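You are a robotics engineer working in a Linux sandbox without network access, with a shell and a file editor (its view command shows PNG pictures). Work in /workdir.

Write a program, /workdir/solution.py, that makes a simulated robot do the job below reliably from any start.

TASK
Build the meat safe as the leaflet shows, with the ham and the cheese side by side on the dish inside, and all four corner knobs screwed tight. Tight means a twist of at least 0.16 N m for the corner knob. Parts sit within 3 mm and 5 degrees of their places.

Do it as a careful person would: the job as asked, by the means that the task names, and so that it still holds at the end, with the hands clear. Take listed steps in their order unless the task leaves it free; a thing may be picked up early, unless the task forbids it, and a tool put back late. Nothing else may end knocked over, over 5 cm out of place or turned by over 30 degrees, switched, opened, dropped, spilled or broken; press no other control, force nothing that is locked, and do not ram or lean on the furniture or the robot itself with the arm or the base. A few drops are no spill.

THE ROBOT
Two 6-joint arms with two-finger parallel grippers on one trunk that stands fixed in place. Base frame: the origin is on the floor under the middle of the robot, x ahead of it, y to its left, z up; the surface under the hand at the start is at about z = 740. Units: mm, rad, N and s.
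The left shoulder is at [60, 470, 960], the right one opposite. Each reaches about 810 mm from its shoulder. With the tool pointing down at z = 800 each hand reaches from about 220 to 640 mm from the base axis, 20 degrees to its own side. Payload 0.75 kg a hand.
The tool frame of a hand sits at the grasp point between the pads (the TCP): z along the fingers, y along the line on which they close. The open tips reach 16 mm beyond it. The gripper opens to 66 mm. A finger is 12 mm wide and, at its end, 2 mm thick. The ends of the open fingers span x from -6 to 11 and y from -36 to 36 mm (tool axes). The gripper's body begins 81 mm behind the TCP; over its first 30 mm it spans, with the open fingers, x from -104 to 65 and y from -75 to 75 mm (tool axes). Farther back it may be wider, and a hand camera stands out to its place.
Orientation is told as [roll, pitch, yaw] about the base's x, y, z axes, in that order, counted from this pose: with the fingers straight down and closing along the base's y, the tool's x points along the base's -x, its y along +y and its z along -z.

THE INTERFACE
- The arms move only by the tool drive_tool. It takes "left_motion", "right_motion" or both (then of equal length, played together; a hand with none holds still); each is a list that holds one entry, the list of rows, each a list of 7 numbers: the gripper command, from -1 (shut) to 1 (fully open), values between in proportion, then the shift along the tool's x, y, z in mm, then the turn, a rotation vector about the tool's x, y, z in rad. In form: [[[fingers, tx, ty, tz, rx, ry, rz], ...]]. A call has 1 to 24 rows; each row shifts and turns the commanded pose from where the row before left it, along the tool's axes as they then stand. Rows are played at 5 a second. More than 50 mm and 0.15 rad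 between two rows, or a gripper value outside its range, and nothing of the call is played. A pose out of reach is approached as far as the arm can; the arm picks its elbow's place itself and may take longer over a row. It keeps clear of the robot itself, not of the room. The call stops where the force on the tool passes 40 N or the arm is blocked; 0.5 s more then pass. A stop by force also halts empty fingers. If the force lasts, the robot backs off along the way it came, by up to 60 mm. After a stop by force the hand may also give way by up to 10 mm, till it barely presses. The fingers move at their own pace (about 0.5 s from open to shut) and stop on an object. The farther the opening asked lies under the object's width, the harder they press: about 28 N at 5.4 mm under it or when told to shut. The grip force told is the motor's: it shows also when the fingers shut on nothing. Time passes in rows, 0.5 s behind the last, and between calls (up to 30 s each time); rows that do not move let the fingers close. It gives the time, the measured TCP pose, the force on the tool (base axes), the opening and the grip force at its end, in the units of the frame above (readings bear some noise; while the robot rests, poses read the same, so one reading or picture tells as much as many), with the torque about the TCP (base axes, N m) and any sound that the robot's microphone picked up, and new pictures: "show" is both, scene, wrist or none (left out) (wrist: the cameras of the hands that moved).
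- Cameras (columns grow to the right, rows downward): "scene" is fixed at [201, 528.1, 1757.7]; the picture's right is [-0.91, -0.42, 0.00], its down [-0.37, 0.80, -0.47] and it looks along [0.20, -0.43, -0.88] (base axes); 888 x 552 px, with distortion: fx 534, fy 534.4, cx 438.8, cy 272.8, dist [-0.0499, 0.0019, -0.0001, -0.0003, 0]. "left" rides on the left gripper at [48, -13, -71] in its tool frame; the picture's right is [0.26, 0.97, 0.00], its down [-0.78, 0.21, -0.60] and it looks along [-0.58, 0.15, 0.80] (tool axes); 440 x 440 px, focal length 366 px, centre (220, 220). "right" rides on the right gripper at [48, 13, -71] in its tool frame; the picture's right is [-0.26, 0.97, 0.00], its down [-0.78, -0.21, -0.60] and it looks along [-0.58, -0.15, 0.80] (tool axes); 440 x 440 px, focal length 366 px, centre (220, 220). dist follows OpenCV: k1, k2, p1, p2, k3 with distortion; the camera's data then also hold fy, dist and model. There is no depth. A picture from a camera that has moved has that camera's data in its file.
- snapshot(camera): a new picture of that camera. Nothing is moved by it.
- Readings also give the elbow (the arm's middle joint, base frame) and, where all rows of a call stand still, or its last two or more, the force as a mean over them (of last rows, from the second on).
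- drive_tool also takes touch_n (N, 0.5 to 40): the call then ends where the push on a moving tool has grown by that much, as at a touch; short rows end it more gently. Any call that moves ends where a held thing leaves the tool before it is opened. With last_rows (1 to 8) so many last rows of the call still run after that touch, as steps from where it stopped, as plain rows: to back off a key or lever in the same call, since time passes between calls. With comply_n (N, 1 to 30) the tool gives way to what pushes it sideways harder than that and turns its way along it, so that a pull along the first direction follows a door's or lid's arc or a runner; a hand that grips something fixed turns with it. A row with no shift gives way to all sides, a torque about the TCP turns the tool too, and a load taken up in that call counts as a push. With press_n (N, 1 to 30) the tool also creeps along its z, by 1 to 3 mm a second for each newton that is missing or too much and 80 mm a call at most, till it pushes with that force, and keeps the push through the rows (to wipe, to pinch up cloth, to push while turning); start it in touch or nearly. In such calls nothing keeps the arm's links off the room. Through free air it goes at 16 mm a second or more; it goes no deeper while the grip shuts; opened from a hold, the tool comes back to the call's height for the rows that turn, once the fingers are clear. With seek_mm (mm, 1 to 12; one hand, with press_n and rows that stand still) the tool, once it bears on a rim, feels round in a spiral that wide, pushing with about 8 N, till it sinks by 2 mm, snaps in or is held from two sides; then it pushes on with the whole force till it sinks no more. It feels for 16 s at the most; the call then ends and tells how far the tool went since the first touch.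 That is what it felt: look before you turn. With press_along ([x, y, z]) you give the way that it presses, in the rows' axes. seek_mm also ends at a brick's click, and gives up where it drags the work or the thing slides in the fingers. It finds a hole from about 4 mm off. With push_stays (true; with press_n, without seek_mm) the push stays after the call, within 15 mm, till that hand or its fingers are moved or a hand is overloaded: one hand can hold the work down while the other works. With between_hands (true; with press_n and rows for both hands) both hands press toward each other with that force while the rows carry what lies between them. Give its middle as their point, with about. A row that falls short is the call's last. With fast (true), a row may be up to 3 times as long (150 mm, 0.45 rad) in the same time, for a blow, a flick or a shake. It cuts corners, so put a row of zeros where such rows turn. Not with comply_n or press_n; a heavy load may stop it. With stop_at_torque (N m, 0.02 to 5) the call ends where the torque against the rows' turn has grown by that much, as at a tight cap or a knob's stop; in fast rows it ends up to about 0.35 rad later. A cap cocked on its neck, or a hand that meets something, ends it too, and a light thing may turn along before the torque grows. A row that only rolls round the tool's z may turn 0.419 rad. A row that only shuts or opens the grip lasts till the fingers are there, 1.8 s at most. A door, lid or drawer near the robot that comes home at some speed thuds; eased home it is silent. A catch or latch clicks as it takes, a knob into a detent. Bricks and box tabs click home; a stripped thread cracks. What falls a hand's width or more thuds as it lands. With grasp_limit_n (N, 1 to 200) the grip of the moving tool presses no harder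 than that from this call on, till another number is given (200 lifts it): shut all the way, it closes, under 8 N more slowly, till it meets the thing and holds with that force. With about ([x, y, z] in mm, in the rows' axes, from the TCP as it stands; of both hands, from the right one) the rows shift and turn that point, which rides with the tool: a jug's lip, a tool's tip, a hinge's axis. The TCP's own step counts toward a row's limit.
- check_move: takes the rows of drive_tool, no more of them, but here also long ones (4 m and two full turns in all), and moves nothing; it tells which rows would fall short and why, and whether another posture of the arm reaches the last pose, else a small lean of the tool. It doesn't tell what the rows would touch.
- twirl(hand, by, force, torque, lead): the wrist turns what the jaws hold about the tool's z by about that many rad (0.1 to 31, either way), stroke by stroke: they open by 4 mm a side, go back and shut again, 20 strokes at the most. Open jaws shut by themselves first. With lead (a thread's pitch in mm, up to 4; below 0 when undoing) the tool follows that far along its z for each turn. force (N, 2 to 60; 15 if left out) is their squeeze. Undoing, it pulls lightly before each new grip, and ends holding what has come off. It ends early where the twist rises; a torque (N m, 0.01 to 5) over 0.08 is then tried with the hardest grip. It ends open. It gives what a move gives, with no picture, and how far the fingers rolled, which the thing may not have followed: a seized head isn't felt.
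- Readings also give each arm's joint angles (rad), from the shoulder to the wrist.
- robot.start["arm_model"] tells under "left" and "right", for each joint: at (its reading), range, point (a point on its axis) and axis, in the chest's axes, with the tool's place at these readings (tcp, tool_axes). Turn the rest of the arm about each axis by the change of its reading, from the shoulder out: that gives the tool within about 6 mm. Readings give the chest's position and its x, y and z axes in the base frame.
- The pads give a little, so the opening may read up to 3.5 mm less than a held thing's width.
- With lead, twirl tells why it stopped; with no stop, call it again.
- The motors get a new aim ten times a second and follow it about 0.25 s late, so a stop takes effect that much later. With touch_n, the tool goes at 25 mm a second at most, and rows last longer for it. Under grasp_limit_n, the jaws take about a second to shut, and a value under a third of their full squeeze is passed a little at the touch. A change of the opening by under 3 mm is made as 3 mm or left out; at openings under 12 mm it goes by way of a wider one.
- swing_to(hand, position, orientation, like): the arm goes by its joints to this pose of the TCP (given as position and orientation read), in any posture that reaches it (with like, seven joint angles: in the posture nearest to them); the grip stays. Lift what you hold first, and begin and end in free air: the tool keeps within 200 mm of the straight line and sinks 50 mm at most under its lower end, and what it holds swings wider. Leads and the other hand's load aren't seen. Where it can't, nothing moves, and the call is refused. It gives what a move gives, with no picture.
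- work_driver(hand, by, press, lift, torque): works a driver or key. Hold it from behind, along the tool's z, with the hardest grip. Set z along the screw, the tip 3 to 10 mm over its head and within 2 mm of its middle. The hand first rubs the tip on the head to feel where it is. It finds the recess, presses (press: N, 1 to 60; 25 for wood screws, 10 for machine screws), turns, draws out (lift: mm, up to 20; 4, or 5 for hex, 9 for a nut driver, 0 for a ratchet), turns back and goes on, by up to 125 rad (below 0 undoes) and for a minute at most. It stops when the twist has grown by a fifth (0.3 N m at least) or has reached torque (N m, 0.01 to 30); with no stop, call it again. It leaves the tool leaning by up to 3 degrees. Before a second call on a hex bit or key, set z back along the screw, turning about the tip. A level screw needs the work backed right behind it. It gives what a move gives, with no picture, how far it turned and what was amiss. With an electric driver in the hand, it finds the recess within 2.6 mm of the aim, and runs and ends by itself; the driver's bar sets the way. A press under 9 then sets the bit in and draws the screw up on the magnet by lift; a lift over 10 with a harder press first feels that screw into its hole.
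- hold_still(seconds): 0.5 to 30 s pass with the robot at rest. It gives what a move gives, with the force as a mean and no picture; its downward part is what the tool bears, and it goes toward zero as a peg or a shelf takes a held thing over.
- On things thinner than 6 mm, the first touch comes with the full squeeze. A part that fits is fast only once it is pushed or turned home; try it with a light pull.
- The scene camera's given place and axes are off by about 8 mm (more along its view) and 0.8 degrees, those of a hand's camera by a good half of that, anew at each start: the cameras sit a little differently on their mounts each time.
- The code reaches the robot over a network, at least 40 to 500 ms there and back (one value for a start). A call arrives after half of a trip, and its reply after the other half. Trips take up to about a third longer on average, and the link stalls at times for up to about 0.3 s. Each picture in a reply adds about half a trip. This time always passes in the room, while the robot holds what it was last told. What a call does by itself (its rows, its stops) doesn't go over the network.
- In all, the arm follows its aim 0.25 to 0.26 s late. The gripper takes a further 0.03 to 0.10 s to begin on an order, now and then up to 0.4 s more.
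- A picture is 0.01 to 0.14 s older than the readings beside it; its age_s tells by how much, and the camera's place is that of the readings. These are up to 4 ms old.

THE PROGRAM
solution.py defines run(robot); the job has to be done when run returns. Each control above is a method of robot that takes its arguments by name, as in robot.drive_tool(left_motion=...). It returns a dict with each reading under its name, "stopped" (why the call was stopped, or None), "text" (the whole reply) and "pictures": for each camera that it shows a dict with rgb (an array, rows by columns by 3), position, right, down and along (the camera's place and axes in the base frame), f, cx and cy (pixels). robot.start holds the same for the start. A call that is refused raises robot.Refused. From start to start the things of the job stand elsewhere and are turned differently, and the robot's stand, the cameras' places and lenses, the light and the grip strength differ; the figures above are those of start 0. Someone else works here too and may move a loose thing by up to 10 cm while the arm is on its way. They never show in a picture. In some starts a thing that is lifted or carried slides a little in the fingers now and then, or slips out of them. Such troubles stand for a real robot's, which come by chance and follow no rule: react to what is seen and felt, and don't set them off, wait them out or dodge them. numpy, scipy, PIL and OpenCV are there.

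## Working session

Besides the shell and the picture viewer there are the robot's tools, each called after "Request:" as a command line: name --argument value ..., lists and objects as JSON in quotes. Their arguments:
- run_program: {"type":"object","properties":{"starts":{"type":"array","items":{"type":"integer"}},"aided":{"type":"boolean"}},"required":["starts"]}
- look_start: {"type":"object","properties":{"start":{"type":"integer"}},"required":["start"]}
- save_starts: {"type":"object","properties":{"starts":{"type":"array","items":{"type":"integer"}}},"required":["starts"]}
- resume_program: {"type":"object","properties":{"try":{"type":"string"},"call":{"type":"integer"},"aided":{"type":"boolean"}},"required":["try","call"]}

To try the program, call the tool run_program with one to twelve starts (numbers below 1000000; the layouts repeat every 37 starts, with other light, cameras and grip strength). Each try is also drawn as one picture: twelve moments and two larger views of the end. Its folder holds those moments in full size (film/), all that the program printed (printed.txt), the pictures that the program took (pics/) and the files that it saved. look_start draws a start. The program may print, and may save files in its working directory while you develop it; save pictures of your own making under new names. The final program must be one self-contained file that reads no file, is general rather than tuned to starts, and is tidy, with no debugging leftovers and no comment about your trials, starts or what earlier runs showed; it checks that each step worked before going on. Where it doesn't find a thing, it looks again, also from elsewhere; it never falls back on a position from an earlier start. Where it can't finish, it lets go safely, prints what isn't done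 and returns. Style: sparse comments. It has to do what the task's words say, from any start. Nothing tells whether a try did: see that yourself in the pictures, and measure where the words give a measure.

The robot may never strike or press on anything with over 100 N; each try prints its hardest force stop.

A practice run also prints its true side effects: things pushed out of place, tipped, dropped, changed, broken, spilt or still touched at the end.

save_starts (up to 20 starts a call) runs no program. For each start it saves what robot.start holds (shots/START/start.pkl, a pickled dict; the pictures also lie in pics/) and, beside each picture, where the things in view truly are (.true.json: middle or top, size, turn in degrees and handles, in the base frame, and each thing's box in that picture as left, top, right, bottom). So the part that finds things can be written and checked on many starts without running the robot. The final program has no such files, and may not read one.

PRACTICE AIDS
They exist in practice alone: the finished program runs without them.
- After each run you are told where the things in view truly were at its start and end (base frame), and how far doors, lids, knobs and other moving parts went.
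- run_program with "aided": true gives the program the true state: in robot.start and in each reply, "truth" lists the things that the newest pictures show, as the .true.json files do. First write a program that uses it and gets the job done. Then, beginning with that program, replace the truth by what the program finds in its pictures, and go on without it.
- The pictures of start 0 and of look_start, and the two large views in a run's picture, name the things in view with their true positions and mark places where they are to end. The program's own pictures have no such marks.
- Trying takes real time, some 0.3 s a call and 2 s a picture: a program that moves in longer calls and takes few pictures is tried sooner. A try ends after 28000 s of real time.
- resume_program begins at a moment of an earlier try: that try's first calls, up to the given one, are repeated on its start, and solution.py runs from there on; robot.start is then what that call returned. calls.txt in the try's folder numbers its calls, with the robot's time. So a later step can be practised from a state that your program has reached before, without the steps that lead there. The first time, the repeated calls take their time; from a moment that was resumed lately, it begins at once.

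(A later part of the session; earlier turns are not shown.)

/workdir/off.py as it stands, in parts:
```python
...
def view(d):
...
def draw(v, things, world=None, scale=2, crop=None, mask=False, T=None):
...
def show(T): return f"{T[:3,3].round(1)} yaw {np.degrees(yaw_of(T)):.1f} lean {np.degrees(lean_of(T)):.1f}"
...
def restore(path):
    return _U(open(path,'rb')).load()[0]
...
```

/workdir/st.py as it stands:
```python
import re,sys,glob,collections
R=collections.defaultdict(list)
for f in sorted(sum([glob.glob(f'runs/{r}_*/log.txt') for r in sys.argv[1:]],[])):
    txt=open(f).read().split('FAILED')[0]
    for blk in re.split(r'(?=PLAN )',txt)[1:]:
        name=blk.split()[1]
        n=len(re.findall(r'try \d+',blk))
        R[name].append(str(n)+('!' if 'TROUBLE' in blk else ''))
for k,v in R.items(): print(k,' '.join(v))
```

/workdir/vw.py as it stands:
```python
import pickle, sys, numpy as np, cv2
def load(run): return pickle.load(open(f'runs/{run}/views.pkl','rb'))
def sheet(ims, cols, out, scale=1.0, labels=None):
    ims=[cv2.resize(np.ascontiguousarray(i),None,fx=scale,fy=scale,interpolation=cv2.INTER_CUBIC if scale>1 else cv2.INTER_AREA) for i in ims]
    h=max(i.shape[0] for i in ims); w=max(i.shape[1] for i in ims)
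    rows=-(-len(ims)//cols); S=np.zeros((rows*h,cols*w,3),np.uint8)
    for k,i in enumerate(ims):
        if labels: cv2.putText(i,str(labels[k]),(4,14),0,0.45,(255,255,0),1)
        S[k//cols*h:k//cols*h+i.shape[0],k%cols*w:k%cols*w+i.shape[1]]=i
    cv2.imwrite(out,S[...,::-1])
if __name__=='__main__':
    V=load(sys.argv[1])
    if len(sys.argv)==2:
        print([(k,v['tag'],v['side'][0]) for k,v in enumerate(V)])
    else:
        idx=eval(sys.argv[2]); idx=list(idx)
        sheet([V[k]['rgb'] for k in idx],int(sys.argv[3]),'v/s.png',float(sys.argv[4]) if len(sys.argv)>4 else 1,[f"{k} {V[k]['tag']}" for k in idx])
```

Request:
run_program --starts '[200,201,202,203,204,205,206,207,208,209,210,211]'

```text
start 200: the program ran to its end; ended at 2413 s after 1485 calls; force stops 0; side effects: none; picture: runs/047_start200/film.png
truly, at the start (base frame, mm): safe base middle [413.0, 52.0, 754.0], turned -96.0 degrees; larder dish middle [635.0, 75.0, 749.0], turned -98.0 degrees; piece of ham middle [665.0, -100.0, 759.0], turned 130.0 degrees; small cheese middle [623.0, -213.0, 758.0], turned -103.0 degrees; corner post middle [383.0, 231.0, 829.0], turned -86.0 degrees; corner post middle [443.0, 235.0, 829.0], turned -176.0 degrees; corner post middle [503.0, 239.0, 829.0], turned -86.0 degrees; corner post middle [563.0, 242.0, 829.0], turned 4.0 degrees; long mesh panel middle [466.0, 457.0, 810.0], turned -25.0 degrees; short mesh panel middle [445.0, 414.0, 810.0], turned -25.0 degrees; long mesh panel middle [425.0, 371.0, 810.0], turned -25.0 degrees; short mesh panel middle [404.0, 327.0, 810.0], turned -25.0 degrees; top frame middle [453.0, -225.0, 746.0], turned -90.0 degrees; mesh lid middle [782.0, -327.0, 759.0], turned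 -113.0 degrees; corner knob middle [471.0, -455.0, 750.0], turned -114.0 degrees; corner knob middle [589.0, -327.0, 750.0], turned 153.0 degrees
truly, at the end (base frame, mm): safe base middle [412.0, 53.0, 754.0], turned -96.0 degrees; larder dish middle [411.0, 54.0, 774.0], turned -96.0 degrees; piece of ham middle [416.0, 89.0, 788.0], turned -96.0 degrees; small cheese middle [410.0, 18.0, 787.0], turned -39.0 degrees; corner post middle [473.0, -52.0, 834.0], turned 81.0 degrees; corner post middle [494.0, 141.0, 834.0], turned 171.0 degrees; corner post middle [331.0, -35.0, 834.0], turned -7.0 degrees; corner post middle [351.0, 157.0, 834.0], turned -99.0 degrees; long mesh panel middle [340.0, 62.0, 831.0], turned -96.0 degrees; short mesh panel middle [402.0, -43.0, 831.0], turned 174.0 degrees; long mesh panel middle [484.0, 45.0, 831.0], turned 84.0 degrees; short mesh panel middle [423.0, 149.0, 831.0], turned 174.0 degrees; top frame middle [413.0, 54.0, 900.0], turned 84.0 degrees; mesh lid middle [413.0, 54.0, 918.0], turned -97.0 degrees; corner knob middle [473.0, -52.0, 917.0], turned -168.0 degrees; corner knob middle [331.0, -34.0, 917.0], turned -9.0 degrees
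DONE calls 1485

start 201: the program ran to its end; ended at 2655 s after 1339 calls; force stops 0; side effects: none; picture: runs/047_start201/film.png
truly, at the start (base frame, mm): safe base middle [424.0, -7.0, 754.0], turned -89.0 degrees; larder dish middle [611.0, -2.0, 749.0], turned -98.0 degrees; piece of ham middle [632.0, -142.0, 759.0], turned -17.0 degrees; small cheese middle [603.0, -269.0, 758.0], turned -83.0 degrees; corner post middle [340.0, 216.0, 829.0], turned -97.0 degrees; corner post middle [399.0, 209.0, 829.0], turned 173.0 degrees; corner post middle [459.0, 201.0, 829.0], turned -97.0 degrees; corner post middle [518.0, 194.0, 829.0], turned -7.0 degrees; long mesh panel middle [426.0, 431.0, 810.0], turned -12.0 degrees; short mesh panel middle [415.0, 384.0, 810.0], turned -12.0 degrees; long mesh panel middle [405.0, 338.0, 810.0], turned -12.0 degrees; short mesh panel middle [395.0, 291.0, 810.0], turned -12.0 degrees; top frame middle [415.0, -269.0, 746.0], turned -88.0 degrees; mesh lid middle [718.0, -472.0, 759.0], turned -48.0 degrees; corner knob middle [446.0, -420.0, 750.0], turned -61.0 degrees; corner knob middle [546.0, -379.0, 750.0], turned 98.0 degrees
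truly, at the end (base frame, mm): safe base middle [425.0, -7.0, 754.0], turned -89.0 degrees; larder dish middle [424.0, -7.0, 774.0], turned -89.0 degrees; piece of ham middle [425.0, 29.0, 788.0], turned -90.0 degrees; small cheese middle [426.0, -42.0, 787.0], turned -29.0 degrees; corner post middle [351.0, 89.0, 834.0], turned -92.0 degrees; corner post middle [354.0, -104.0, 834.0], turned -1.0 degrees; long mesh panel middle [497.0, -6.0, 831.0], turned 91.0 degrees; long mesh panel middle [353.0, -8.0, 831.0], turned -89.0 degrees; short mesh panel middle [426.0, -104.0, 831.0], turned -179.0 degrees; top frame middle [425.0, -8.0, 900.0], turned 91.0 degrees; mesh lid middle [425.0, -7.0, 918.0], turned 91.0 degrees; corner knob middle [350.0, 89.0, 917.0], turned -77.0 degrees; corner knob middle [355.0, -104.0, 917.0], turned 89.0 degrees; corner knob middle [498.0, -103.0, 917.0], turned 95.0 degrees; corner knob middle [495.0, 91.0, 916.0], turned -81.0 degrees; panel block middle [410.0, 361.0, 755.0], turned -102.0 degrees
DONE calls 1339

start 202: the program ran to its end; ended at 3108 s after 1883 calls; force stops 0; side effects: none; picture: runs/047_start202/film.png
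truly, at the start (base frame, mm): safe base middle [431.0, 105.0, 754.0], turned -83.0 degrees; larder dish middle [629.0, 106.0, 749.0], turned -87.0 degrees; piece of ham middle [662.0, -39.0, 759.0], turned 16.0 degrees; small cheese middle [571.0, -80.0, 758.0], turned -86.0 degrees; corner post middle [455.0, 300.0, 829.0], turned -87.0 degrees; corner post middle [515.0, 303.0, 829.0], turned -177.0 degrees; corner post middle [575.0, 306.0, 829.0], turned -87.0 degrees; corner post middle [635.0, 309.0, 829.0], turned 3.0 degrees; long mesh panel middle [491.0, 538.0, 810.0], turned -4.0 degrees; short mesh panel middle [488.0, 490.0, 810.0], turned -4.0 degrees; long mesh panel middle [484.0, 442.0, 810.0], turned -4.0 degrees; short mesh panel middle [480.0, 394.0, 810.0], turned -4.0 degrees; top frame middle [422.0, -167.0, 746.0], turned -96.0 degrees; mesh lid middle [708.0, -283.0, 759.0], turned -110.0 degrees; corner knob middle [440.0, -382.0, 750.0], turned 160.0 degrees; corner knob middle [411.0, -457.0, 750.0], turned -32.0 degrees
truly, at the end (base frame, mm): safe base middle [428.0, 107.0, 754.0], turned -85.0 degrees; larder dish middle [427.0, 108.0, 774.0], turned -85.0 degrees; piece of ham middle [426.0, 142.0, 788.0], turned -85.0 degrees; small cheese middle [433.0, 71.0, 787.0], turned -105.0 degrees; corner post middle [508.0, 17.0, 834.0], turned 93.0 degrees; corner post middle [491.0, 210.0, 834.0], turned -178.0 degrees; corner post middle [366.0, 4.0, 834.0], turned 3.0 degrees; corner post middle [348.0, 197.0, 834.0], turned -87.0 degrees; long mesh panel middle [500.0, 114.0, 831.0], turned -84.0 degrees; short mesh panel middle [437.0, 11.0, 831.0], turned -175.0 degrees; long mesh panel middle [356.0, 101.0, 831.0], turned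 -84.0 degrees; short mesh panel middle [420.0, 204.0, 831.0], turned -174.0 degrees; top frame middle [429.0, 108.0, 900.0], turned -85.0 degrees; mesh lid middle [429.0, 108.0, 918.0], turned -85.0 degrees; corner knob middle [508.0, 17.0, 917.0], turned 71.0 degrees; corner knob middle [366.0, 4.0, 917.0], turned -91.0 degrees
DONE calls 1883

start 203: the program ran to its end; ended at 1287 s after 517 calls; force stops 0; side effects: safe panel2 on the floor; picture: runs/047_start203/film.png
truly, at the start (base frame, mm): safe base middle [399.0, -107.0, 754.0], turned -95.0 degrees; larder dish middle [603.0, 27.0, 749.0], turned -115.0 degrees; piece of ham middle [614.0, -158.0, 759.0], turned 86.0 degrees; small cheese middle [551.0, -251.0, 758.0], turned -109.0 degrees; corner post middle [304.0, 97.0, 829.0], turned -87.0 degrees; corner post middle [364.0, 100.0, 829.0], turned -177.0 degrees; corner post middle [424.0, 102.0, 829.0], turned -87.0 degrees; corner post middle [484.0, 105.0, 829.0], turned 3.0 degrees; long mesh panel middle [341.0, 327.0, 810.0], turned 33.0 degrees; short mesh panel middle [367.0, 287.0, 810.0], turned 33.0 degrees; long mesh panel middle [393.0, 246.0, 810.0], turned 33.0 degrees; short mesh panel middle [419.0, 206.0, 810.0], turned 33.0 degrees; top frame middle [393.0, -401.0, 746.0], turned -94.0 degrees; mesh lid middle [734.0, -416.0, 759.0], turned -163.0 degrees; corner knob middle [290.0, -592.0, 750.0], turned -40.0 degrees; corner knob middle [444.0, -644.0, 750.0], turned -120.0 degrees
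truly, at the end (base frame, mm): safe base middle [399.0, -107.0, 754.0], turned -95.0 degrees; larder dish middle [399.0, -106.0, 774.0], turned -95.0 degrees; piece of ham middle [403.0, -72.0, 788.0], turned 85.0 degrees; small cheese middle [396.0, -142.0, 787.0], turned -54.0 degrees; corner post middle [463.0, -210.0, 834.0], turned 85.0 degrees; corner post middle [480.0, -17.0, 834.0], turned 174.0 degrees; corner post middle [318.0, -198.0, 834.0], turned -5.0 degrees; corner post middle [336.0, -4.0, 834.0], turned -95.0 degrees; long mesh panel middle [341.0, 327.0, 810.0], turned 33.0 degrees; short mesh panel middle [367.0, 287.0, 810.0], turned 33.0 degrees; long mesh panel middle [233.0, 78.0, 44.0], turned -162.0 degrees; short mesh panel middle [419.0, 206.0, 810.0], turned 33.0 degrees; top frame middle [393.0, -401.0, 746.0], turned -94.0 degrees; mesh lid middle [734.0, -416.0, 759.0], turned -163.0 degrees; corner knob middle [290.0, -592.0, 750.0], turned -40.0 degrees; corner knob middle [444.0, -644.0, 750.0], turned -120.0 degrees
FAILED ('set_panel', 3) the panel is not to be seen

start 204: the program ran to its end; ended at 2617 s after 1378 calls; force stops 0; side effects: none; picture: runs/047_start204/film.png
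truly, at the start (base frame, mm): safe base middle [442.0, 7.0, 754.0], turned -89.0 degrees; larder dish middle [644.0, 55.0, 749.0], turned 87.0 degrees; piece of ham middle [637.0, -127.0, 759.0], turned 105.0 degrees; small cheese middle [633.0, -266.0, 758.0], turned 51.0 degrees; corner post middle [347.0, 197.0, 829.0], turned -86.0 degrees; corner post middle [407.0, 201.0, 829.0], turned -176.0 degrees; corner post middle [466.0, 206.0, 829.0], turned -86.0 degrees; corner post middle [526.0, 210.0, 829.0], turned 4.0 degrees; long mesh panel middle [438.0, 429.0, 810.0], turned 28.0 degrees; short mesh panel middle [460.0, 387.0, 810.0], turned 28.0 degrees; long mesh panel middle [483.0, 345.0, 810.0], turned 28.0 degrees; short mesh panel middle [506.0, 302.0, 810.0], turned 28.0 degrees; top frame middle [424.0, -257.0, 746.0], turned -87.0 degrees; mesh lid middle [680.0, -469.0, 759.0], turned 170.0 degrees; corner knob middle [458.0, -446.0, 750.0], turned 52.0 degrees; corner knob middle [506.0, -514.0, 750.0], turned 25.0 degrees
truly, at the end (base frame, mm): safe base middle [442.0, 7.0, 754.0], turned -89.0 degrees; larder dish middle [442.0, 7.0, 774.0], turned 91.0 degrees; piece of ham middle [443.0, 42.0, 788.0], turned 91.0 degrees; corner post middle [515.0, -89.0, 834.0], turned 89.0 degrees; corner post middle [513.0, 105.0, 834.0], turned 178.0 degrees; corner post middle [369.0, 103.0, 834.0], turned -93.0 degrees; short mesh panel middle [441.0, 104.0, 831.0], turned 1.0 degrees; long mesh panel middle [514.0, 8.0, 831.0], turned -89.0 degrees; short mesh panel middle [444.0, -90.0, 831.0], turned -179.0 degrees; top frame middle [442.0, 7.0, 900.0], turned 91.0 degrees; mesh lid middle [442.0, 7.0, 918.0], turned -89.0 degrees; corner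 knob middle [369.0, 103.0, 916.0], turned -153.0 degrees; corner knob middle [513.0, 105.0, 916.0], turned 138.0 degrees; corner knob middle [372.0, -90.0, 917.0], turned 15.0 degrees; corner knob middle [515.0, -89.0, 917.0], turned -3.0 degrees; panel block middle [472.0, 366.0, 755.0], turned -62.0 degrees
DONE calls 1378

start 205: the program ran to its end; ended at 2354 s after 1328 calls; force stops 0; side effects: none; picture: runs/047_start205/film.png
truly, at the start (base frame, mm): safe base middle [380.0, -35.0, 754.0], turned -87.0 degrees; larder dish middle [574.0, -19.0, 749.0], turned -69.0 degrees; piece of ham middle [573.0, -176.0, 759.0], turned 140.0 degrees; small cheese middle [700.0, -233.0, 758.0], turned -109.0 degrees; corner post middle [385.0, 137.0, 829.0], turned -93.0 degrees; corner post middle [445.0, 134.0, 829.0], turned 177.0 degrees; corner post middle [505.0, 131.0, 829.0], turned -93.0 degrees; corner post middle [565.0, 128.0, 829.0], turned -3.0 degrees; long mesh panel middle [381.0, 373.0, 810.0], turned 38.0 degrees; short mesh panel middle [410.0, 335.0, 810.0], turned 38.0 degrees; long mesh panel middle [439.0, 297.0, 810.0], turned 38.0 degrees; short mesh panel middle [468.0, 259.0, 810.0], turned 38.0 degrees; top frame middle [374.0, -307.0, 746.0], turned -97.0 degrees; mesh lid middle [722.0, -423.0, 759.0], turned 85.0 degrees; corner knob middle [528.0, -345.0, 750.0], turned -87.0 degrees; corner knob middle [444.0, -565.0, 750.0], turned -15.0 degrees
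truly, at the end (base frame, mm): safe base middle [380.0, -35.0, 754.0], turned -87.0 degrees; larder dish middle [379.0, -35.0, 774.0], turned -87.0 degrees; piece of ham middle [379.0, -1.0, 788.0], turned 92.0 degrees; small cheese middle [382.0, -70.0, 787.0], turned -20.0 degrees; corner post middle [457.0, -128.0, 834.0], turned 91.0 degrees; corner post middle [446.0, 66.0, 834.0], turned -180.0 degrees; corner post middle [303.0, 59.0, 834.0], turned -89.0 degrees; corner post middle [313.0, -136.0, 834.0], turned 0.0 degrees; long mesh panel middle [307.0, -39.0, 831.0], turned -87.0 degrees; short mesh panel middle [375.0, 62.0, 831.0], turned 3.0 degrees; long mesh panel middle [451.0, -31.0, 831.0], turned -87.0 degrees; short mesh panel middle [385.0, -132.0, 831.0], turned -176.0 degrees; top frame middle [380.0, -35.0, 900.0], turned 93.0 degrees; mesh lid middle [379.0, -35.0, 918.0], turned 94.0 degrees; corner knob middle [457.0, -128.0, 916.0], turned -17.0 degrees; corner knob middle [446.0, 66.0, 916.0], turned -30.0 degrees
DONE calls 1328

start 206: the program ran to its end; ended at 2728 s after 1438 calls; force stops 0; side effects: none; picture: runs/047_start206/film.png
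truly, at the start (base frame, mm): safe base middle [380.0, 57.0, 754.0], turned -101.0 degrees; larder dish middle [604.0, 62.0, 749.0], turned 9.0 degrees; piece of ham middle [634.0, -83.0, 759.0], turned -14.0 degrees; small cheese middle [570.0, -243.0, 758.0], turned -168.0 degrees; corner post middle [335.0, 228.0, 829.0], turned -90.0 degrees; corner post middle [395.0, 228.0, 829.0], turned -180.0 degrees; corner post middle [455.0, 228.0, 829.0], turned -90.0 degrees; corner post middle [515.0, 228.0, 829.0], turned 0.0 degrees; long mesh panel middle [364.0, 444.0, 810.0], turned -8.0 degrees; short mesh panel middle [357.0, 397.0, 810.0], turned -8.0 degrees; long mesh panel middle [350.0, 349.0, 810.0], turned -8.0 degrees; short mesh panel middle [343.0, 301.0, 810.0], turned -8.0 degrees; top frame middle [392.0, -220.0, 746.0], turned -98.0 degrees; mesh lid middle [732.0, -320.0, 759.0], turned -135.0 degrees; corner knob middle [300.0, -403.0, 750.0], turned 109.0 degrees; corner knob middle [351.0, -488.0, 750.0], turned 121.0 degrees
truly, at the end (base frame, mm): safe base middle [380.0, 57.0, 754.0], turned -101.0 degrees; larder dish middle [379.0, 57.0, 774.0], turned -101.0 degrees; piece of ham middle [386.0, 90.0, 788.0], turned 80.0 degrees; small cheese middle [373.0, 21.0, 787.0], turned -10.0 degrees; corner post middle [469.0, 140.0, 834.0], turned 167.0 degrees; corner post middle [292.0, -24.0, 834.0], turned -13.0 degrees; corner post middle [432.0, -51.0, 834.0], turned 77.0 degrees; corner post middle [327.0, 166.0, 834.0], turned -103.0 degrees; long mesh panel middle [309.0, 71.0, 831.0], turned -100.0 degrees; short mesh panel middle [398.0, 152.0, 831.0], turned -10.0 degrees; long mesh panel middle [451.0, 44.0, 831.0], turned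 80.0 degrees; short mesh panel middle [362.0, -38.0, 831.0], turned 169.0 degrees; top frame middle [380.0, 57.0, 900.0], turned 80.0 degrees; mesh lid middle [380.0, 58.0, 918.0], turned -100.0 degrees; corner knob middle [293.0, -24.0, 917.0], turned 81.0 degrees; corner knob middle [327.0, 166.0, 917.0], turned 85.0 degrees
DONE calls 1438

start 207: the program ran to its end; ended at 2692 s after 1545 calls; force stops 0; side effects: none; picture: runs/047_start207/film.png
truly, at the start (base frame, mm): safe base middle [376.0, 104.0, 754.0], turned -93.0 degrees; larder dish middle [554.0, 130.0, 749.0], turned -92.0 degrees; piece of ham middle [568.0, -63.0, 759.0], turned -93.0 degrees; small cheese middle [546.0, -204.0, 758.0], turned 2.0 degrees; corner post middle [415.0, 292.0, 829.0], turned -90.0 degrees; corner post middle [475.0, 293.0, 829.0], turned -180.0 degrees; corner post middle [535.0, 293.0, 829.0], turned -90.0 degrees; corner post middle [595.0, 293.0, 829.0], turned 0.0 degrees; long mesh panel middle [484.0, 542.0, 810.0], turned -4.0 degrees; short mesh panel middle [480.0, 494.0, 810.0], turned -4.0 degrees; long mesh panel middle [477.0, 446.0, 810.0], turned -4.0 degrees; short mesh panel middle [474.0, 398.0, 810.0], turned -4.0 degrees; top frame middle [391.0, -168.0, 746.0], turned -93.0 degrees; mesh lid middle [643.0, -363.0, 759.0], turned 81.0 degrees; corner knob middle [382.0, -337.0, 750.0], turned 169.0 degrees; corner knob middle [330.0, -494.0, 750.0], turned -124.0 degrees
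truly, at the end (base frame, mm): safe base middle [375.0, 105.0, 754.0], turned -92.0 degrees; larder dish middle [375.0, 106.0, 774.0], turned -92.0 degrees; small cheese middle [374.0, 71.0, 787.0], turned 72.0 degrees; corner post middle [443.0, 5.0, 834.0], turned 85.0 degrees; corner post middle [451.0, 199.0, 834.0], turned 175.0 degrees; corner post middle [299.0, 11.0, 834.0], turned -5.0 degrees; short mesh panel middle [380.0, 202.0, 831.0], turned -2.0 degrees; long mesh panel middle [447.0, 102.0, 831.0], turned -92.0 degrees; short mesh panel middle [371.0, 8.0, 831.0], turned -2.0 degrees; top frame middle [376.0, 105.0, 900.0], turned 88.0 degrees; mesh lid middle [376.0, 105.0, 918.0], turned 87.0 degrees; corner knob middle [299.0, 11.0, 916.0], turned -34.0 degrees; corner knob middle [443.0, 5.0, 916.0], turned 11.0 degrees; corner knob middle [307.0, 205.0, 916.0], turned -19.0 degrees; post block middle [505.0, 293.0, 752.0], turned -90.0 degrees
DONE calls 1545

start 208: the program ran to its end; ended at 2825 s after 1417 calls; force stops 0; side effects: none; picture: runs/047_start208/film.png
truly, at the start (base frame, mm): safe base middle [368.0, 56.0, 754.0], turned -80.0 degrees; larder dish middle [601.0, 59.0, 749.0], turned -96.0 degrees; piece of ham middle [557.0, -139.0, 759.0], turned -24.0 degrees; small cheese middle [685.0, -231.0, 758.0], turned 172.0 degrees; corner post middle [318.0, 242.0, 829.0], turned -91.0 degrees; corner post middle [378.0, 241.0, 829.0], turned 179.0 degrees; corner post middle [438.0, 241.0, 829.0], turned -91.0 degrees; corner post middle [498.0, 240.0, 829.0], turned -1.0 degrees; long mesh panel middle [393.0, 469.0, 810.0], turned -13.0 degrees; short mesh panel middle [381.0, 422.0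, 810.0], turned -13.0 degrees; long mesh panel middle [370.0, 376.0, 810.0], turned -13.0 degrees; short mesh panel middle [359.0, 329.0, 810.0], turned -13.0 degrees; top frame middle [406.0, -217.0, 746.0], turned -92.0 degrees; mesh lid middle [606.0, -381.0, 759.0], turned -178.0 degrees; corner knob middle [276.0, -284.0, 750.0], turned -74.0 degrees; corner knob middle [374.0, -459.0, 750.0], turned 9.0 degrees
truly, at the end (base frame, mm): safe base middle [368.0, 56.0, 754.0], turned -81.0 degrees; larder dish middle [368.0, 56.0, 774.0], turned -80.0 degrees; piece of ham middle [362.0, 90.0, 788.0], turned -81.0 degrees; small cheese middle [375.0, 23.0, 787.0], turned -84.0 degrees; corner post middle [423.0, 164.0, 834.0], turned -173.0 degrees; corner post middle [281.0, 140.0, 834.0], turned -83.0 degrees; corner post middle [455.0, -28.0, 834.0], turned 97.0 degrees; corner post middle [313.0, -51.0, 834.0], turned 7.0 degrees; long mesh panel middle [439.0, 69.0, 831.0], turned -80.0 degrees; short mesh panel middle [385.0, -39.0, 831.0], turned 10.0 degrees; long mesh panel middle [297.0, 45.0, 831.0], turned -80.0 degrees; short mesh panel middle [353.0, 152.0, 831.0], turned -170.0 degrees; top frame middle [369.0, 57.0, 900.0], turned 99.0 degrees; mesh lid middle [369.0, 56.0, 918.0], turned -81.0 degrees; corner knob middle [313.0, -51.0, 916.0], turned 176.0 degrees; corner knob middle [456.0, -28.0, 916.0], turned -103.0 degrees
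DONE calls 1417

start 209: the program ran to its end; ended at 2400 s after 1425 calls; force stops 0; side effects: none; picture: runs/047_start209/film.png
truly, at the start (base frame, mm): safe base middle [395.0, -46.0, 754.0], turned -99.0 degrees; larder dish middle [604.0, -41.0, 749.0], turned -74.0 degrees; piece of ham middle [595.0, -200.0, 759.0], turned -12.0 degrees; small cheese middle [604.0, -316.0, 758.0], turned -174.0 degrees; corner post middle [307.0, 132.0, 829.0], turned -89.0 degrees; corner post middle [367.0, 133.0, 829.0], turned -179.0 degrees; corner post middle [427.0, 133.0, 829.0], turned -89.0 degrees; corner post middle [487.0, 134.0, 829.0], turned 1.0 degrees; long mesh panel middle [534.0, 367.0, 810.0], turned -27.0 degrees; short mesh panel middle [512.0, 325.0, 810.0], turned -27.0 degrees; long mesh panel middle [490.0, 282.0, 810.0], turned -27.0 degrees; short mesh panel middle [468.0, 240.0, 810.0], turned -27.0 degrees; top frame middle [402.0, -314.0, 746.0], turned -92.0 degrees; mesh lid middle [609.0, -497.0, 759.0], turned -17.0 degrees; corner knob middle [300.0, -475.0, 750.0], turned 27.0 degrees; corner knob middle [329.0, -573.0, 750.0], turned 98.0 degrees
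truly, at the end (base frame, mm): safe base middle [395.0, -46.0, 754.0], turned -99.0 degrees; larder dish middle [395.0, -47.0, 774.0], turned -99.0 degrees; piece of ham middle [403.0, -10.0, 788.0], turned -100.0 degrees; small cheese middle [391.0, -80.0, 787.0], turned -65.0 degrees; corner post middle [452.0, -153.0, 834.0], turned 79.0 degrees; corner post middle [339.0, 61.0, 834.0], turned -102.0 degrees; corner post middle [309.0, -131.0, 834.0], turned -12.0 degrees; long mesh panel middle [467.0, -57.0, 831.0], turned -99.0 degrees; short mesh panel middle [381.0, -142.0, 831.0], turned 172.0 degrees; long mesh panel middle [324.0, -35.0, 831.0], turned -99.0 degrees; short mesh panel middle [411.0, 49.0, 831.0], turned -9.0 degrees; top frame middle [395.0, -46.0, 900.0], turned 81.0 degrees; mesh lid middle [396.0, -47.0, 918.0], turned 81.0 degrees; corner knob middle [309.0, -131.0, 916.0], turned 98.0 degrees; corner knob middle [339.0, 61.0, 916.0], turned -1.0 degrees; corner knob middle [481.0, 38.0, 916.0], turned -127.0 degrees
DONE calls 1425

start 210: the program ran to its end; ended at 2589 s after 1406 calls; force stops 0; side effects: none; picture: runs/047_start210/film.png
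truly, at the start (base frame, mm): safe base middle [378.0, -47.0, 754.0], turned -88.0 degrees; larder dish middle [552.0, 8.0, 749.0], turned -91.0 degrees; piece of ham middle [574.0, -129.0, 759.0], turned -38.0 degrees; small cheese middle [650.0, -275.0, 758.0], turned -21.0 degrees; corner post middle [331.0, 140.0, 829.0], turned -95.0 degrees; corner post middle [391.0, 135.0, 829.0], turned 175.0 degrees; corner post middle [451.0, 130.0, 829.0], turned -95.0 degrees; corner post middle [510.0, 125.0, 829.0], turned -5.0 degrees; long mesh panel middle [369.0, 355.0, 810.0], turned 22.0 degrees; short mesh panel middle [387.0, 311.0, 810.0], turned 22.0 degrees; long mesh panel middle [405.0, 266.0, 810.0], turned 22.0 degrees; short mesh panel middle [424.0, 222.0, 810.0], turned 22.0 degrees; top frame middle [377.0, -331.0, 746.0], turned -89.0 degrees; mesh lid middle [638.0, -431.0, 759.0], turned 67.0 degrees; corner knob middle [366.0, -523.0, 750.0], turned -100.0 degrees; corner knob middle [442.0, -604.0, 750.0], turned -115.0 degrees
truly, at the end (base frame, mm): safe base middle [378.0, -47.0, 754.0], turned -88.0 degrees; larder dish middle [378.0, -48.0, 774.0], turned -88.0 degrees; piece of ham middle [377.0, -10.0, 788.0], turned -89.0 degrees; small cheese middle [379.0, -82.0, 787.0], turned 109.0 degrees; corner post middle [303.0, 47.0, 834.0], turned -91.0 degrees; corner post middle [446.0, 53.0, 834.0], turned 179.0 degrees; corner post middle [310.0, -147.0, 834.0], turned -1.0 degrees; long mesh panel middle [307.0, -49.0, 831.0], turned -87.0 degrees; short mesh panel middle [375.0, 50.0, 831.0], turned -178.0 degrees; long mesh panel middle [450.0, -44.0, 831.0], turned -87.0 degrees; short mesh panel middle [382.0, -144.0,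 831.0], turned -177.0 degrees; top frame middle [378.0, -47.0, 900.0], turned 92.0 degrees; mesh lid middle [378.0, -47.0, 918.0], turned 93.0 degrees; corner knob middle [310.0, -147.0, 916.0], turned 42.0 degrees; corner knob middle [454.0, -141.0, 916.0], turned -25.0 degrees; corner knob middle [303.0, 47.0, 916.0], turned -125.0 degrees
DONE calls 1406

start 211: the program ran to its end; ended at 2867 s after 1412 calls; force stops 0; side effects: none; picture: runs/047_start211/film.png
truly, at the start (base frame, mm): safe base middle [379.0, 91.0, 754.0], turned -86.0 degrees; larder dish middle [560.0, 118.0, 749.0], turned -90.0 degrees; piece of ham middle [577.0, -82.0, 759.0], turned -164.0 degrees; small cheese middle [697.0, -140.0, 758.0], turned 162.0 degrees; corner post middle [308.0, 257.0, 829.0], turned -90.0 degrees; corner post middle [368.0, 257.0, 829.0], turned -180.0 degrees; corner post middle [428.0, 258.0, 829.0], turned -90.0 degrees; corner post middle [488.0, 258.0, 829.0], turned 0.0 degrees; long mesh panel middle [440.0, 508.0, 810.0], turned -7.0 degrees; short mesh panel middle [434.0, 460.0, 810.0], turned -7.0 degrees; long mesh panel middle [428.0, 412.0, 810.0], turned -7.0 degrees; short mesh panel middle [422.0, 365.0, 810.0], turned -7.0 degrees; top frame middle [405.0, -171.0, 746.0], turned -93.0 degrees; mesh lid middle [749.0, -307.0, 759.0], turned 4.0 degrees; corner knob middle [380.0, -339.0, 750.0], turned -85.0 degrees; corner knob middle [304.0, -430.0, 750.0], turned -52.0 degrees
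truly, at the end (base frame, mm): safe base middle [379.0, 90.0, 754.0], turned -87.0 degrees; larder dish middle [380.0, 90.0, 774.0], turned 93.0 degrees; piece of ham middle [377.0, 125.0, 788.0], turned 92.0 degrees; small cheese middle [381.0, 55.0, 787.0], turned -104.0 degrees; corner post middle [313.0, -11.0, 834.0], turned 0.0 degrees; corner post middle [456.0, -2.0, 834.0], turned 90.0 degrees; corner post middle [302.0, 184.0, 834.0], turned -89.0 degrees; long mesh panel middle [307.0, 87.0, 831.0], turned -86.0 degrees; short mesh panel middle [385.0, -7.0, 831.0], turned -176.0 degrees; long mesh panel middle [451.0, 94.0, 831.0], turned -87.0 degrees; short mesh panel middle [374.0, 187.0, 831.0], turned -177.0 degrees; top frame middle [380.0, 91.0, 900.0], turned 94.0 degrees; mesh lid middle [380.0, 91.0, 918.0], turned 93.0 degrees; corner knob middle [445.0, 192.0, 916.0], turned 56.0 degrees; corner knob middle [313.0, -11.0, 917.0], turned -157.0 degrees; corner knob middle [302.0, 184.0, 916.0], turned 158.0 degrees
DONE calls 1412
```

```bash
cd /workdir; grep -c "" runs/047_start*/log.txt; grep -n "TROUBLE\|STOP\|FAILED" runs/047_start*/log.txt | cut -c1-200; sed -n '/CHECKPOINT set_post_0/,$p' runs/047_start203/log.txt | cut -c1-220 | head -40; tail -30 runs/047_start203/calls.txt | cut -c1-50 | head -0; python3 st.py 047
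```

```text
runs/047_start200/log.txt:399
runs/047_start201/log.txt:381
runs/047_start202/log.txt:506
runs/047_start203/log.txt:212
runs/047_start204/log.txt:377
runs/047_start205/log.txt:369
runs/047_start206/log.txt:399
runs/047_start207/log.txt:414
runs/047_start208/log.txt:383
runs/047_start209/log.txt:374
runs/047_start210/log.txt:378
runs/047_start211/log.txt:391
runs/047_start203/log.txt:159:   STOP 478 drive_tool stopped in row 14 (right hand): the held thing left the tool; the commanded pose is now the measured one
runs/047_start203/log.txt:160:TROUBLE right arm stopped: stopped in row 14 (right hand): the held thing left the tool; the commanded pose is now the measured one
runs/047_start203/log.txt:185:FAILED the panel is not to be seen
runs/047_start210/log.txt:156:   try 2 TROUBLE the left arm cannot reach [ 446.  -18. 1026.]
runs/047_start210/log.txt:169:   refind panel [153] share 0.38 of 48 TROUBLE the panel is not where it was
CHECKPOINT set_post_0 call 444 cpu 152
PLAN panel left 5.4 tilt 40 [-26.   0. 118.]  handover to [  0. -72.   0.] yaw 180.0 lean 0.0 call 444
   refind panel [133] share 0.93 of 82 moved [-3.2   0.74 -0.43  0.    0.   -0.11]
   refind panel [133, 134] share 0.89 of 74 moved [-4.51  0.38 -1.02  0.    0.   -0.14]
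   refind panel [133, 134, 135] share 0.76 of 68 moved [-1.4   0.17 -0.24  0.    0.   -0.05]
   shut 4.8 miss [ 0.33  0.08  1.17 -0.18 -0.11  0.19]
   study panel [136] share 0.96 of 25 moved [-3.69 -0.15 -2.26  0.65  0.21 -0.9 ]
   study panel [137, 138] share 0.89 of 61 moved [ 0.34  0.42 -6.34  0.12 -4.94 -0.61]
   study panel [137, 138, 139] share 0.90 of 93 moved [-1.03  0.86 -6.94  0.55  1.71 -0.23]
   shut 4.9 miss [-0.69 -1.27  1.82 -0.07  0.01 -0.25]
   study panel [140, 141] share 0.78 of 71 moved [-3.49 -0.72 14.84 -1.31  1.14  0.64]
   STOP 478 drive_tool stopped in row 14 (right hand): the held thing left the tool; the commanded pose is now the measured one
TROUBLE right arm stopped: stopped in row 14 (right hand): the held thing left the tool; the commanded pose is now the measured one
   find panel 0 0 [360.3 -37.  740. ] yaw -92.1 lean 0.0
   find panel 1 0 [360.3 -37.  740. ] yaw -92.1 lean 0.0
   fallen [0.21]
   find panel 2 0.21 [244.8 -16.2 740. ] yaw -95.6 lean 0.0
   fallen [0.2]
   find panel 3 0.2 [241.4 -76.  740. ] yaw -89.4 lean 0.0
   fallen [0.24]
   find panel 4 0.24 [ 236.7 -100.4  739.9] yaw -86.2 lean 0.0
   fallen [0.16]
   find panel 5 0.16 [ 241.  -112.8  740. ] yaw -99.7 lean 0.0
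   fallen [0.22]
   find panel 6 0.22 [243.  -64.6 740.1] yaw -94.2 lean 0.0
   find panel 0 0 [360.3 -37.  740. ] yaw -92.1 lean 0.0
   find panel 1 0 [360.3 -37.  740. ] yaw -92.1 lean 0.0
   fallen [0.23]
   find panel 2 0.23 [301.1 218.6 740. ] yaw -29.4 lean 0.0
   fallen [0.27]
   find panel 3 0.27 [300.9 219.  740. ] yaw -29.1 lean 0.0
   fallen [0.27]
   find panel 4 0.27 [300.7 137.2 740. ] yaw -152.6 lean 0.0
   fallen [0.25]
   find panel 5 0.25 [301.6 220.1 740. ] yaw -29.3 lean 0.0
   fallen [0.]
   find panel 6 0.0 [360.3 -37.  740. ] yaw -92.1 lean 0.0
FAILED the panel is not to be seen
Traceback (most recent call last):
  File "solution.py", line 1792, in locate
dish 1 1 1 1 1 1 1 1 1 1 1 1 1
ham 1 1 1 0 1 0 1 1 1 1 1 0 2 1 5 1 0 2 1 1 1 0 2 1
cheese 1 1 2 2 1 1 2 3 1 1 1 2 2
post 3 2 4 1 1 1 1 2 1 11 1 1 1 1 1 2 2 1 1 1 1 1 1 1 2 1 3 3 1 1 1 1 1 1 1 1 2 1 2 1 2 2 1 1 2 3 1 1 1 1 1 1
panel 1 2 1 3 1 1 1 1 5 1 10 1 0! 1 1 1 1 1 1 1 2 1 1 5 1 6 2 1 1 1 1 1 1 2 2 7 3 3! 2 0! 1 1 1 1 1 2 1 1
top 1 1 2 1 1 1 2 1 1 1 1 2
knob 2 2 1 1 1 1 1 1 1 2 2 1 1 1 1 1 1 1 1 1 1 1 1 1 1 1 1 1 1 1 1 1 2 1 1 1 1 1 1 1 1 1 1 1 1 1 1 1 1 1 1
lid 3 1 2 6 1 1 6 6 1 1 2
```

```bash
cd /workdir; python3 vw.py 047_start203 "range(133,143)" 4 0.8; sed -n 445,482p runs/047_start203/calls.txt | cut -c1-150
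```

```text
445 1035.9 s drive_tool
446 1039.6 s drive_tool
447 1040.1 s snapshot
448 1042.2 s drive_tool
449 1042.6 s snapshot
450 1044.6 s drive_tool
451 1045.0 s snapshot
452 1046.5 s drive_tool
453 1047.6 s drive_tool
454 1048.8 s drive_tool
455 1049.9 s drive_tool
456 1052.3 s drive_tool
457 1054.1 s drive_tool
458 1055.7 s drive_tool
459 1056.1 s snapshot
460 1062.4 s drive_tool
461 1067.8 s drive_tool
462 1073.7 s drive_tool
463 1079.2 s drive_tool
464 1079.6 s snapshot
465 1080.3 s snapshot
466 1082.2 s drive_tool
467 1082.6 s snapshot
468 1084.6 s drive_tool
469 1085.8 s drive_tool
470 1086.9 s drive_tool
471 1088.3 s drive_tool
472 1090.7 s drive_tool
473 1092.6 s drive_tool
474 1095.2 s drive_tool
475 1095.7 s snapshot
476 1096.3 s snapshot
477 1102.7 s drive_tool
478 1106.8 s drive_tool
479 1108.2 s hold_still
480 1109.6 s hold_still
481 1110.8 s swing_to
482 1114.0 s drive_tool
```

View /workdir/v/s.png

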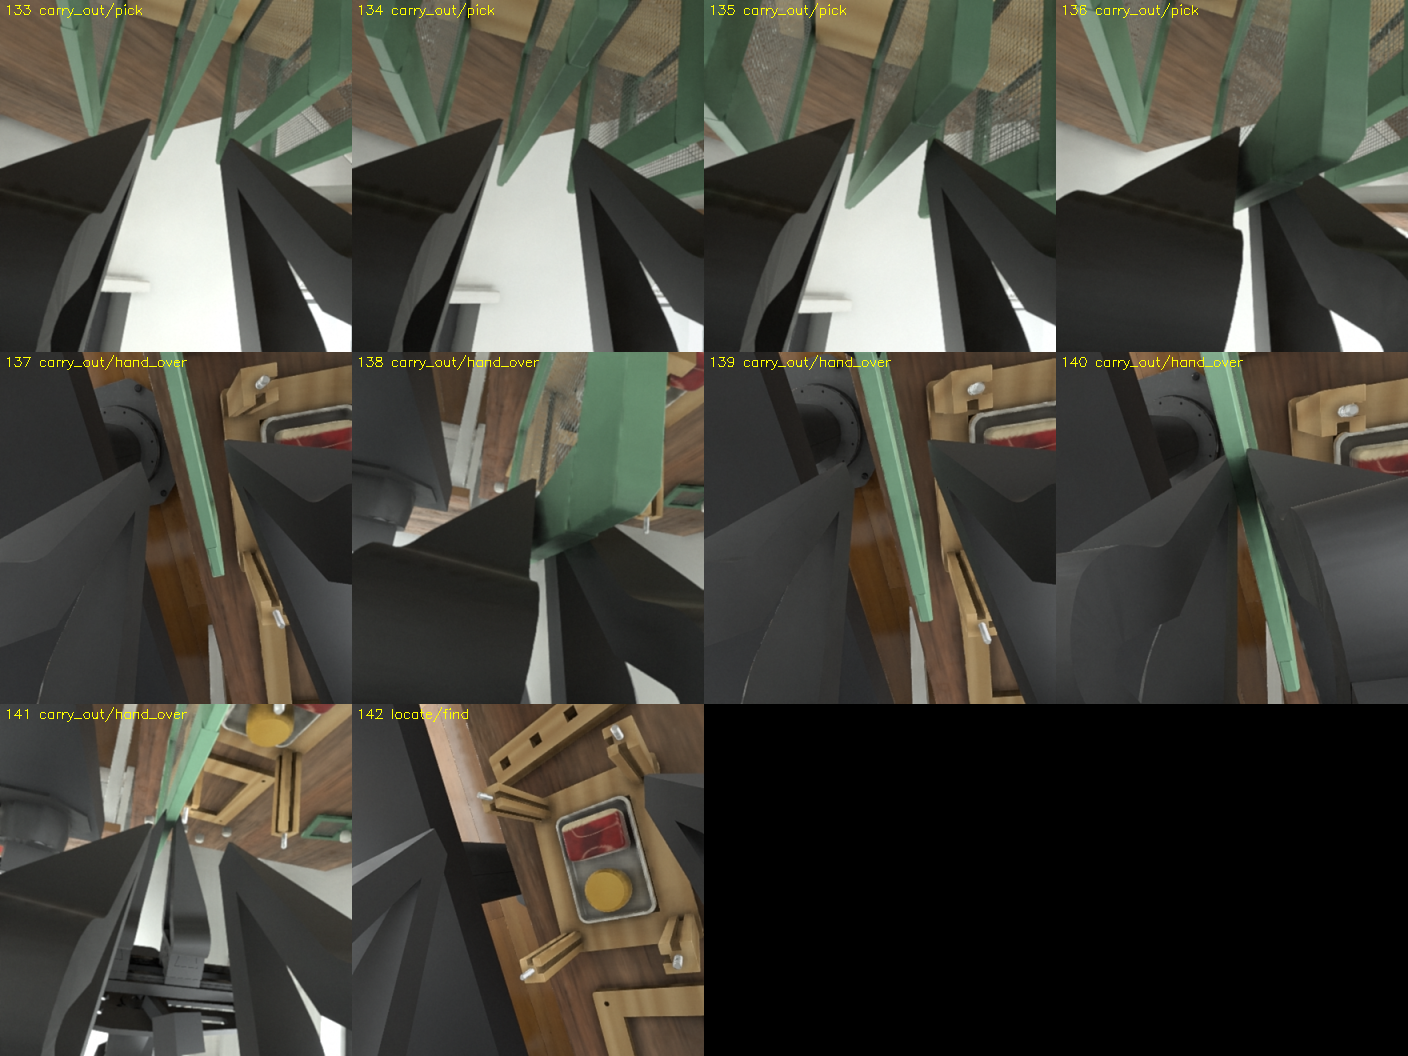

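```bash
cd /workdir; cat > g6.py <<'EOF'
from off import *
r='047_start203'; D=load(r); j=restore(f'runs/{r}/ck_set_post_0.pkl')
def setw(k):
    for t,(n,_,T) in zip(j.world,D[k]['things']): t.T=T
p=j.panels[1]; out=[];lab=[]
for k,w in ((135,135),(136,136),(137,137),(138,138),(139,139),(140,140),(141,141)):
    setw(w); 
    p=max(j.panels,key=lambda p:p.T[2,3]) if k>135 else j.panels[1]
    print(k,show(p.T))
    out.append(draw(view(D[k]),[p],j.world,1.5)); lab.append(k)
sheet(out,3,'v/s.png',0.75,lab)
EOF
python3 g6.py
```

```text
135 [386.5 242.1 746.2] yaw 32.6 lean 0.0
136 [384.5 243.1 786.9] yaw 32.9 lean 0.3
137 [282.9   0.8 879.2] yaw -90.1 lean 0.5
138 [282.9   0.8 879.2] yaw -90.1 lean 0.5
139 [282.6  -4.4 886.3] yaw -89.8 lean 4.8
140 [279.8   2.7 891.5] yaw -89.6 lean 3.1
141 [279.8   2.7 891.5] yaw -89.6 lean 3.1
```

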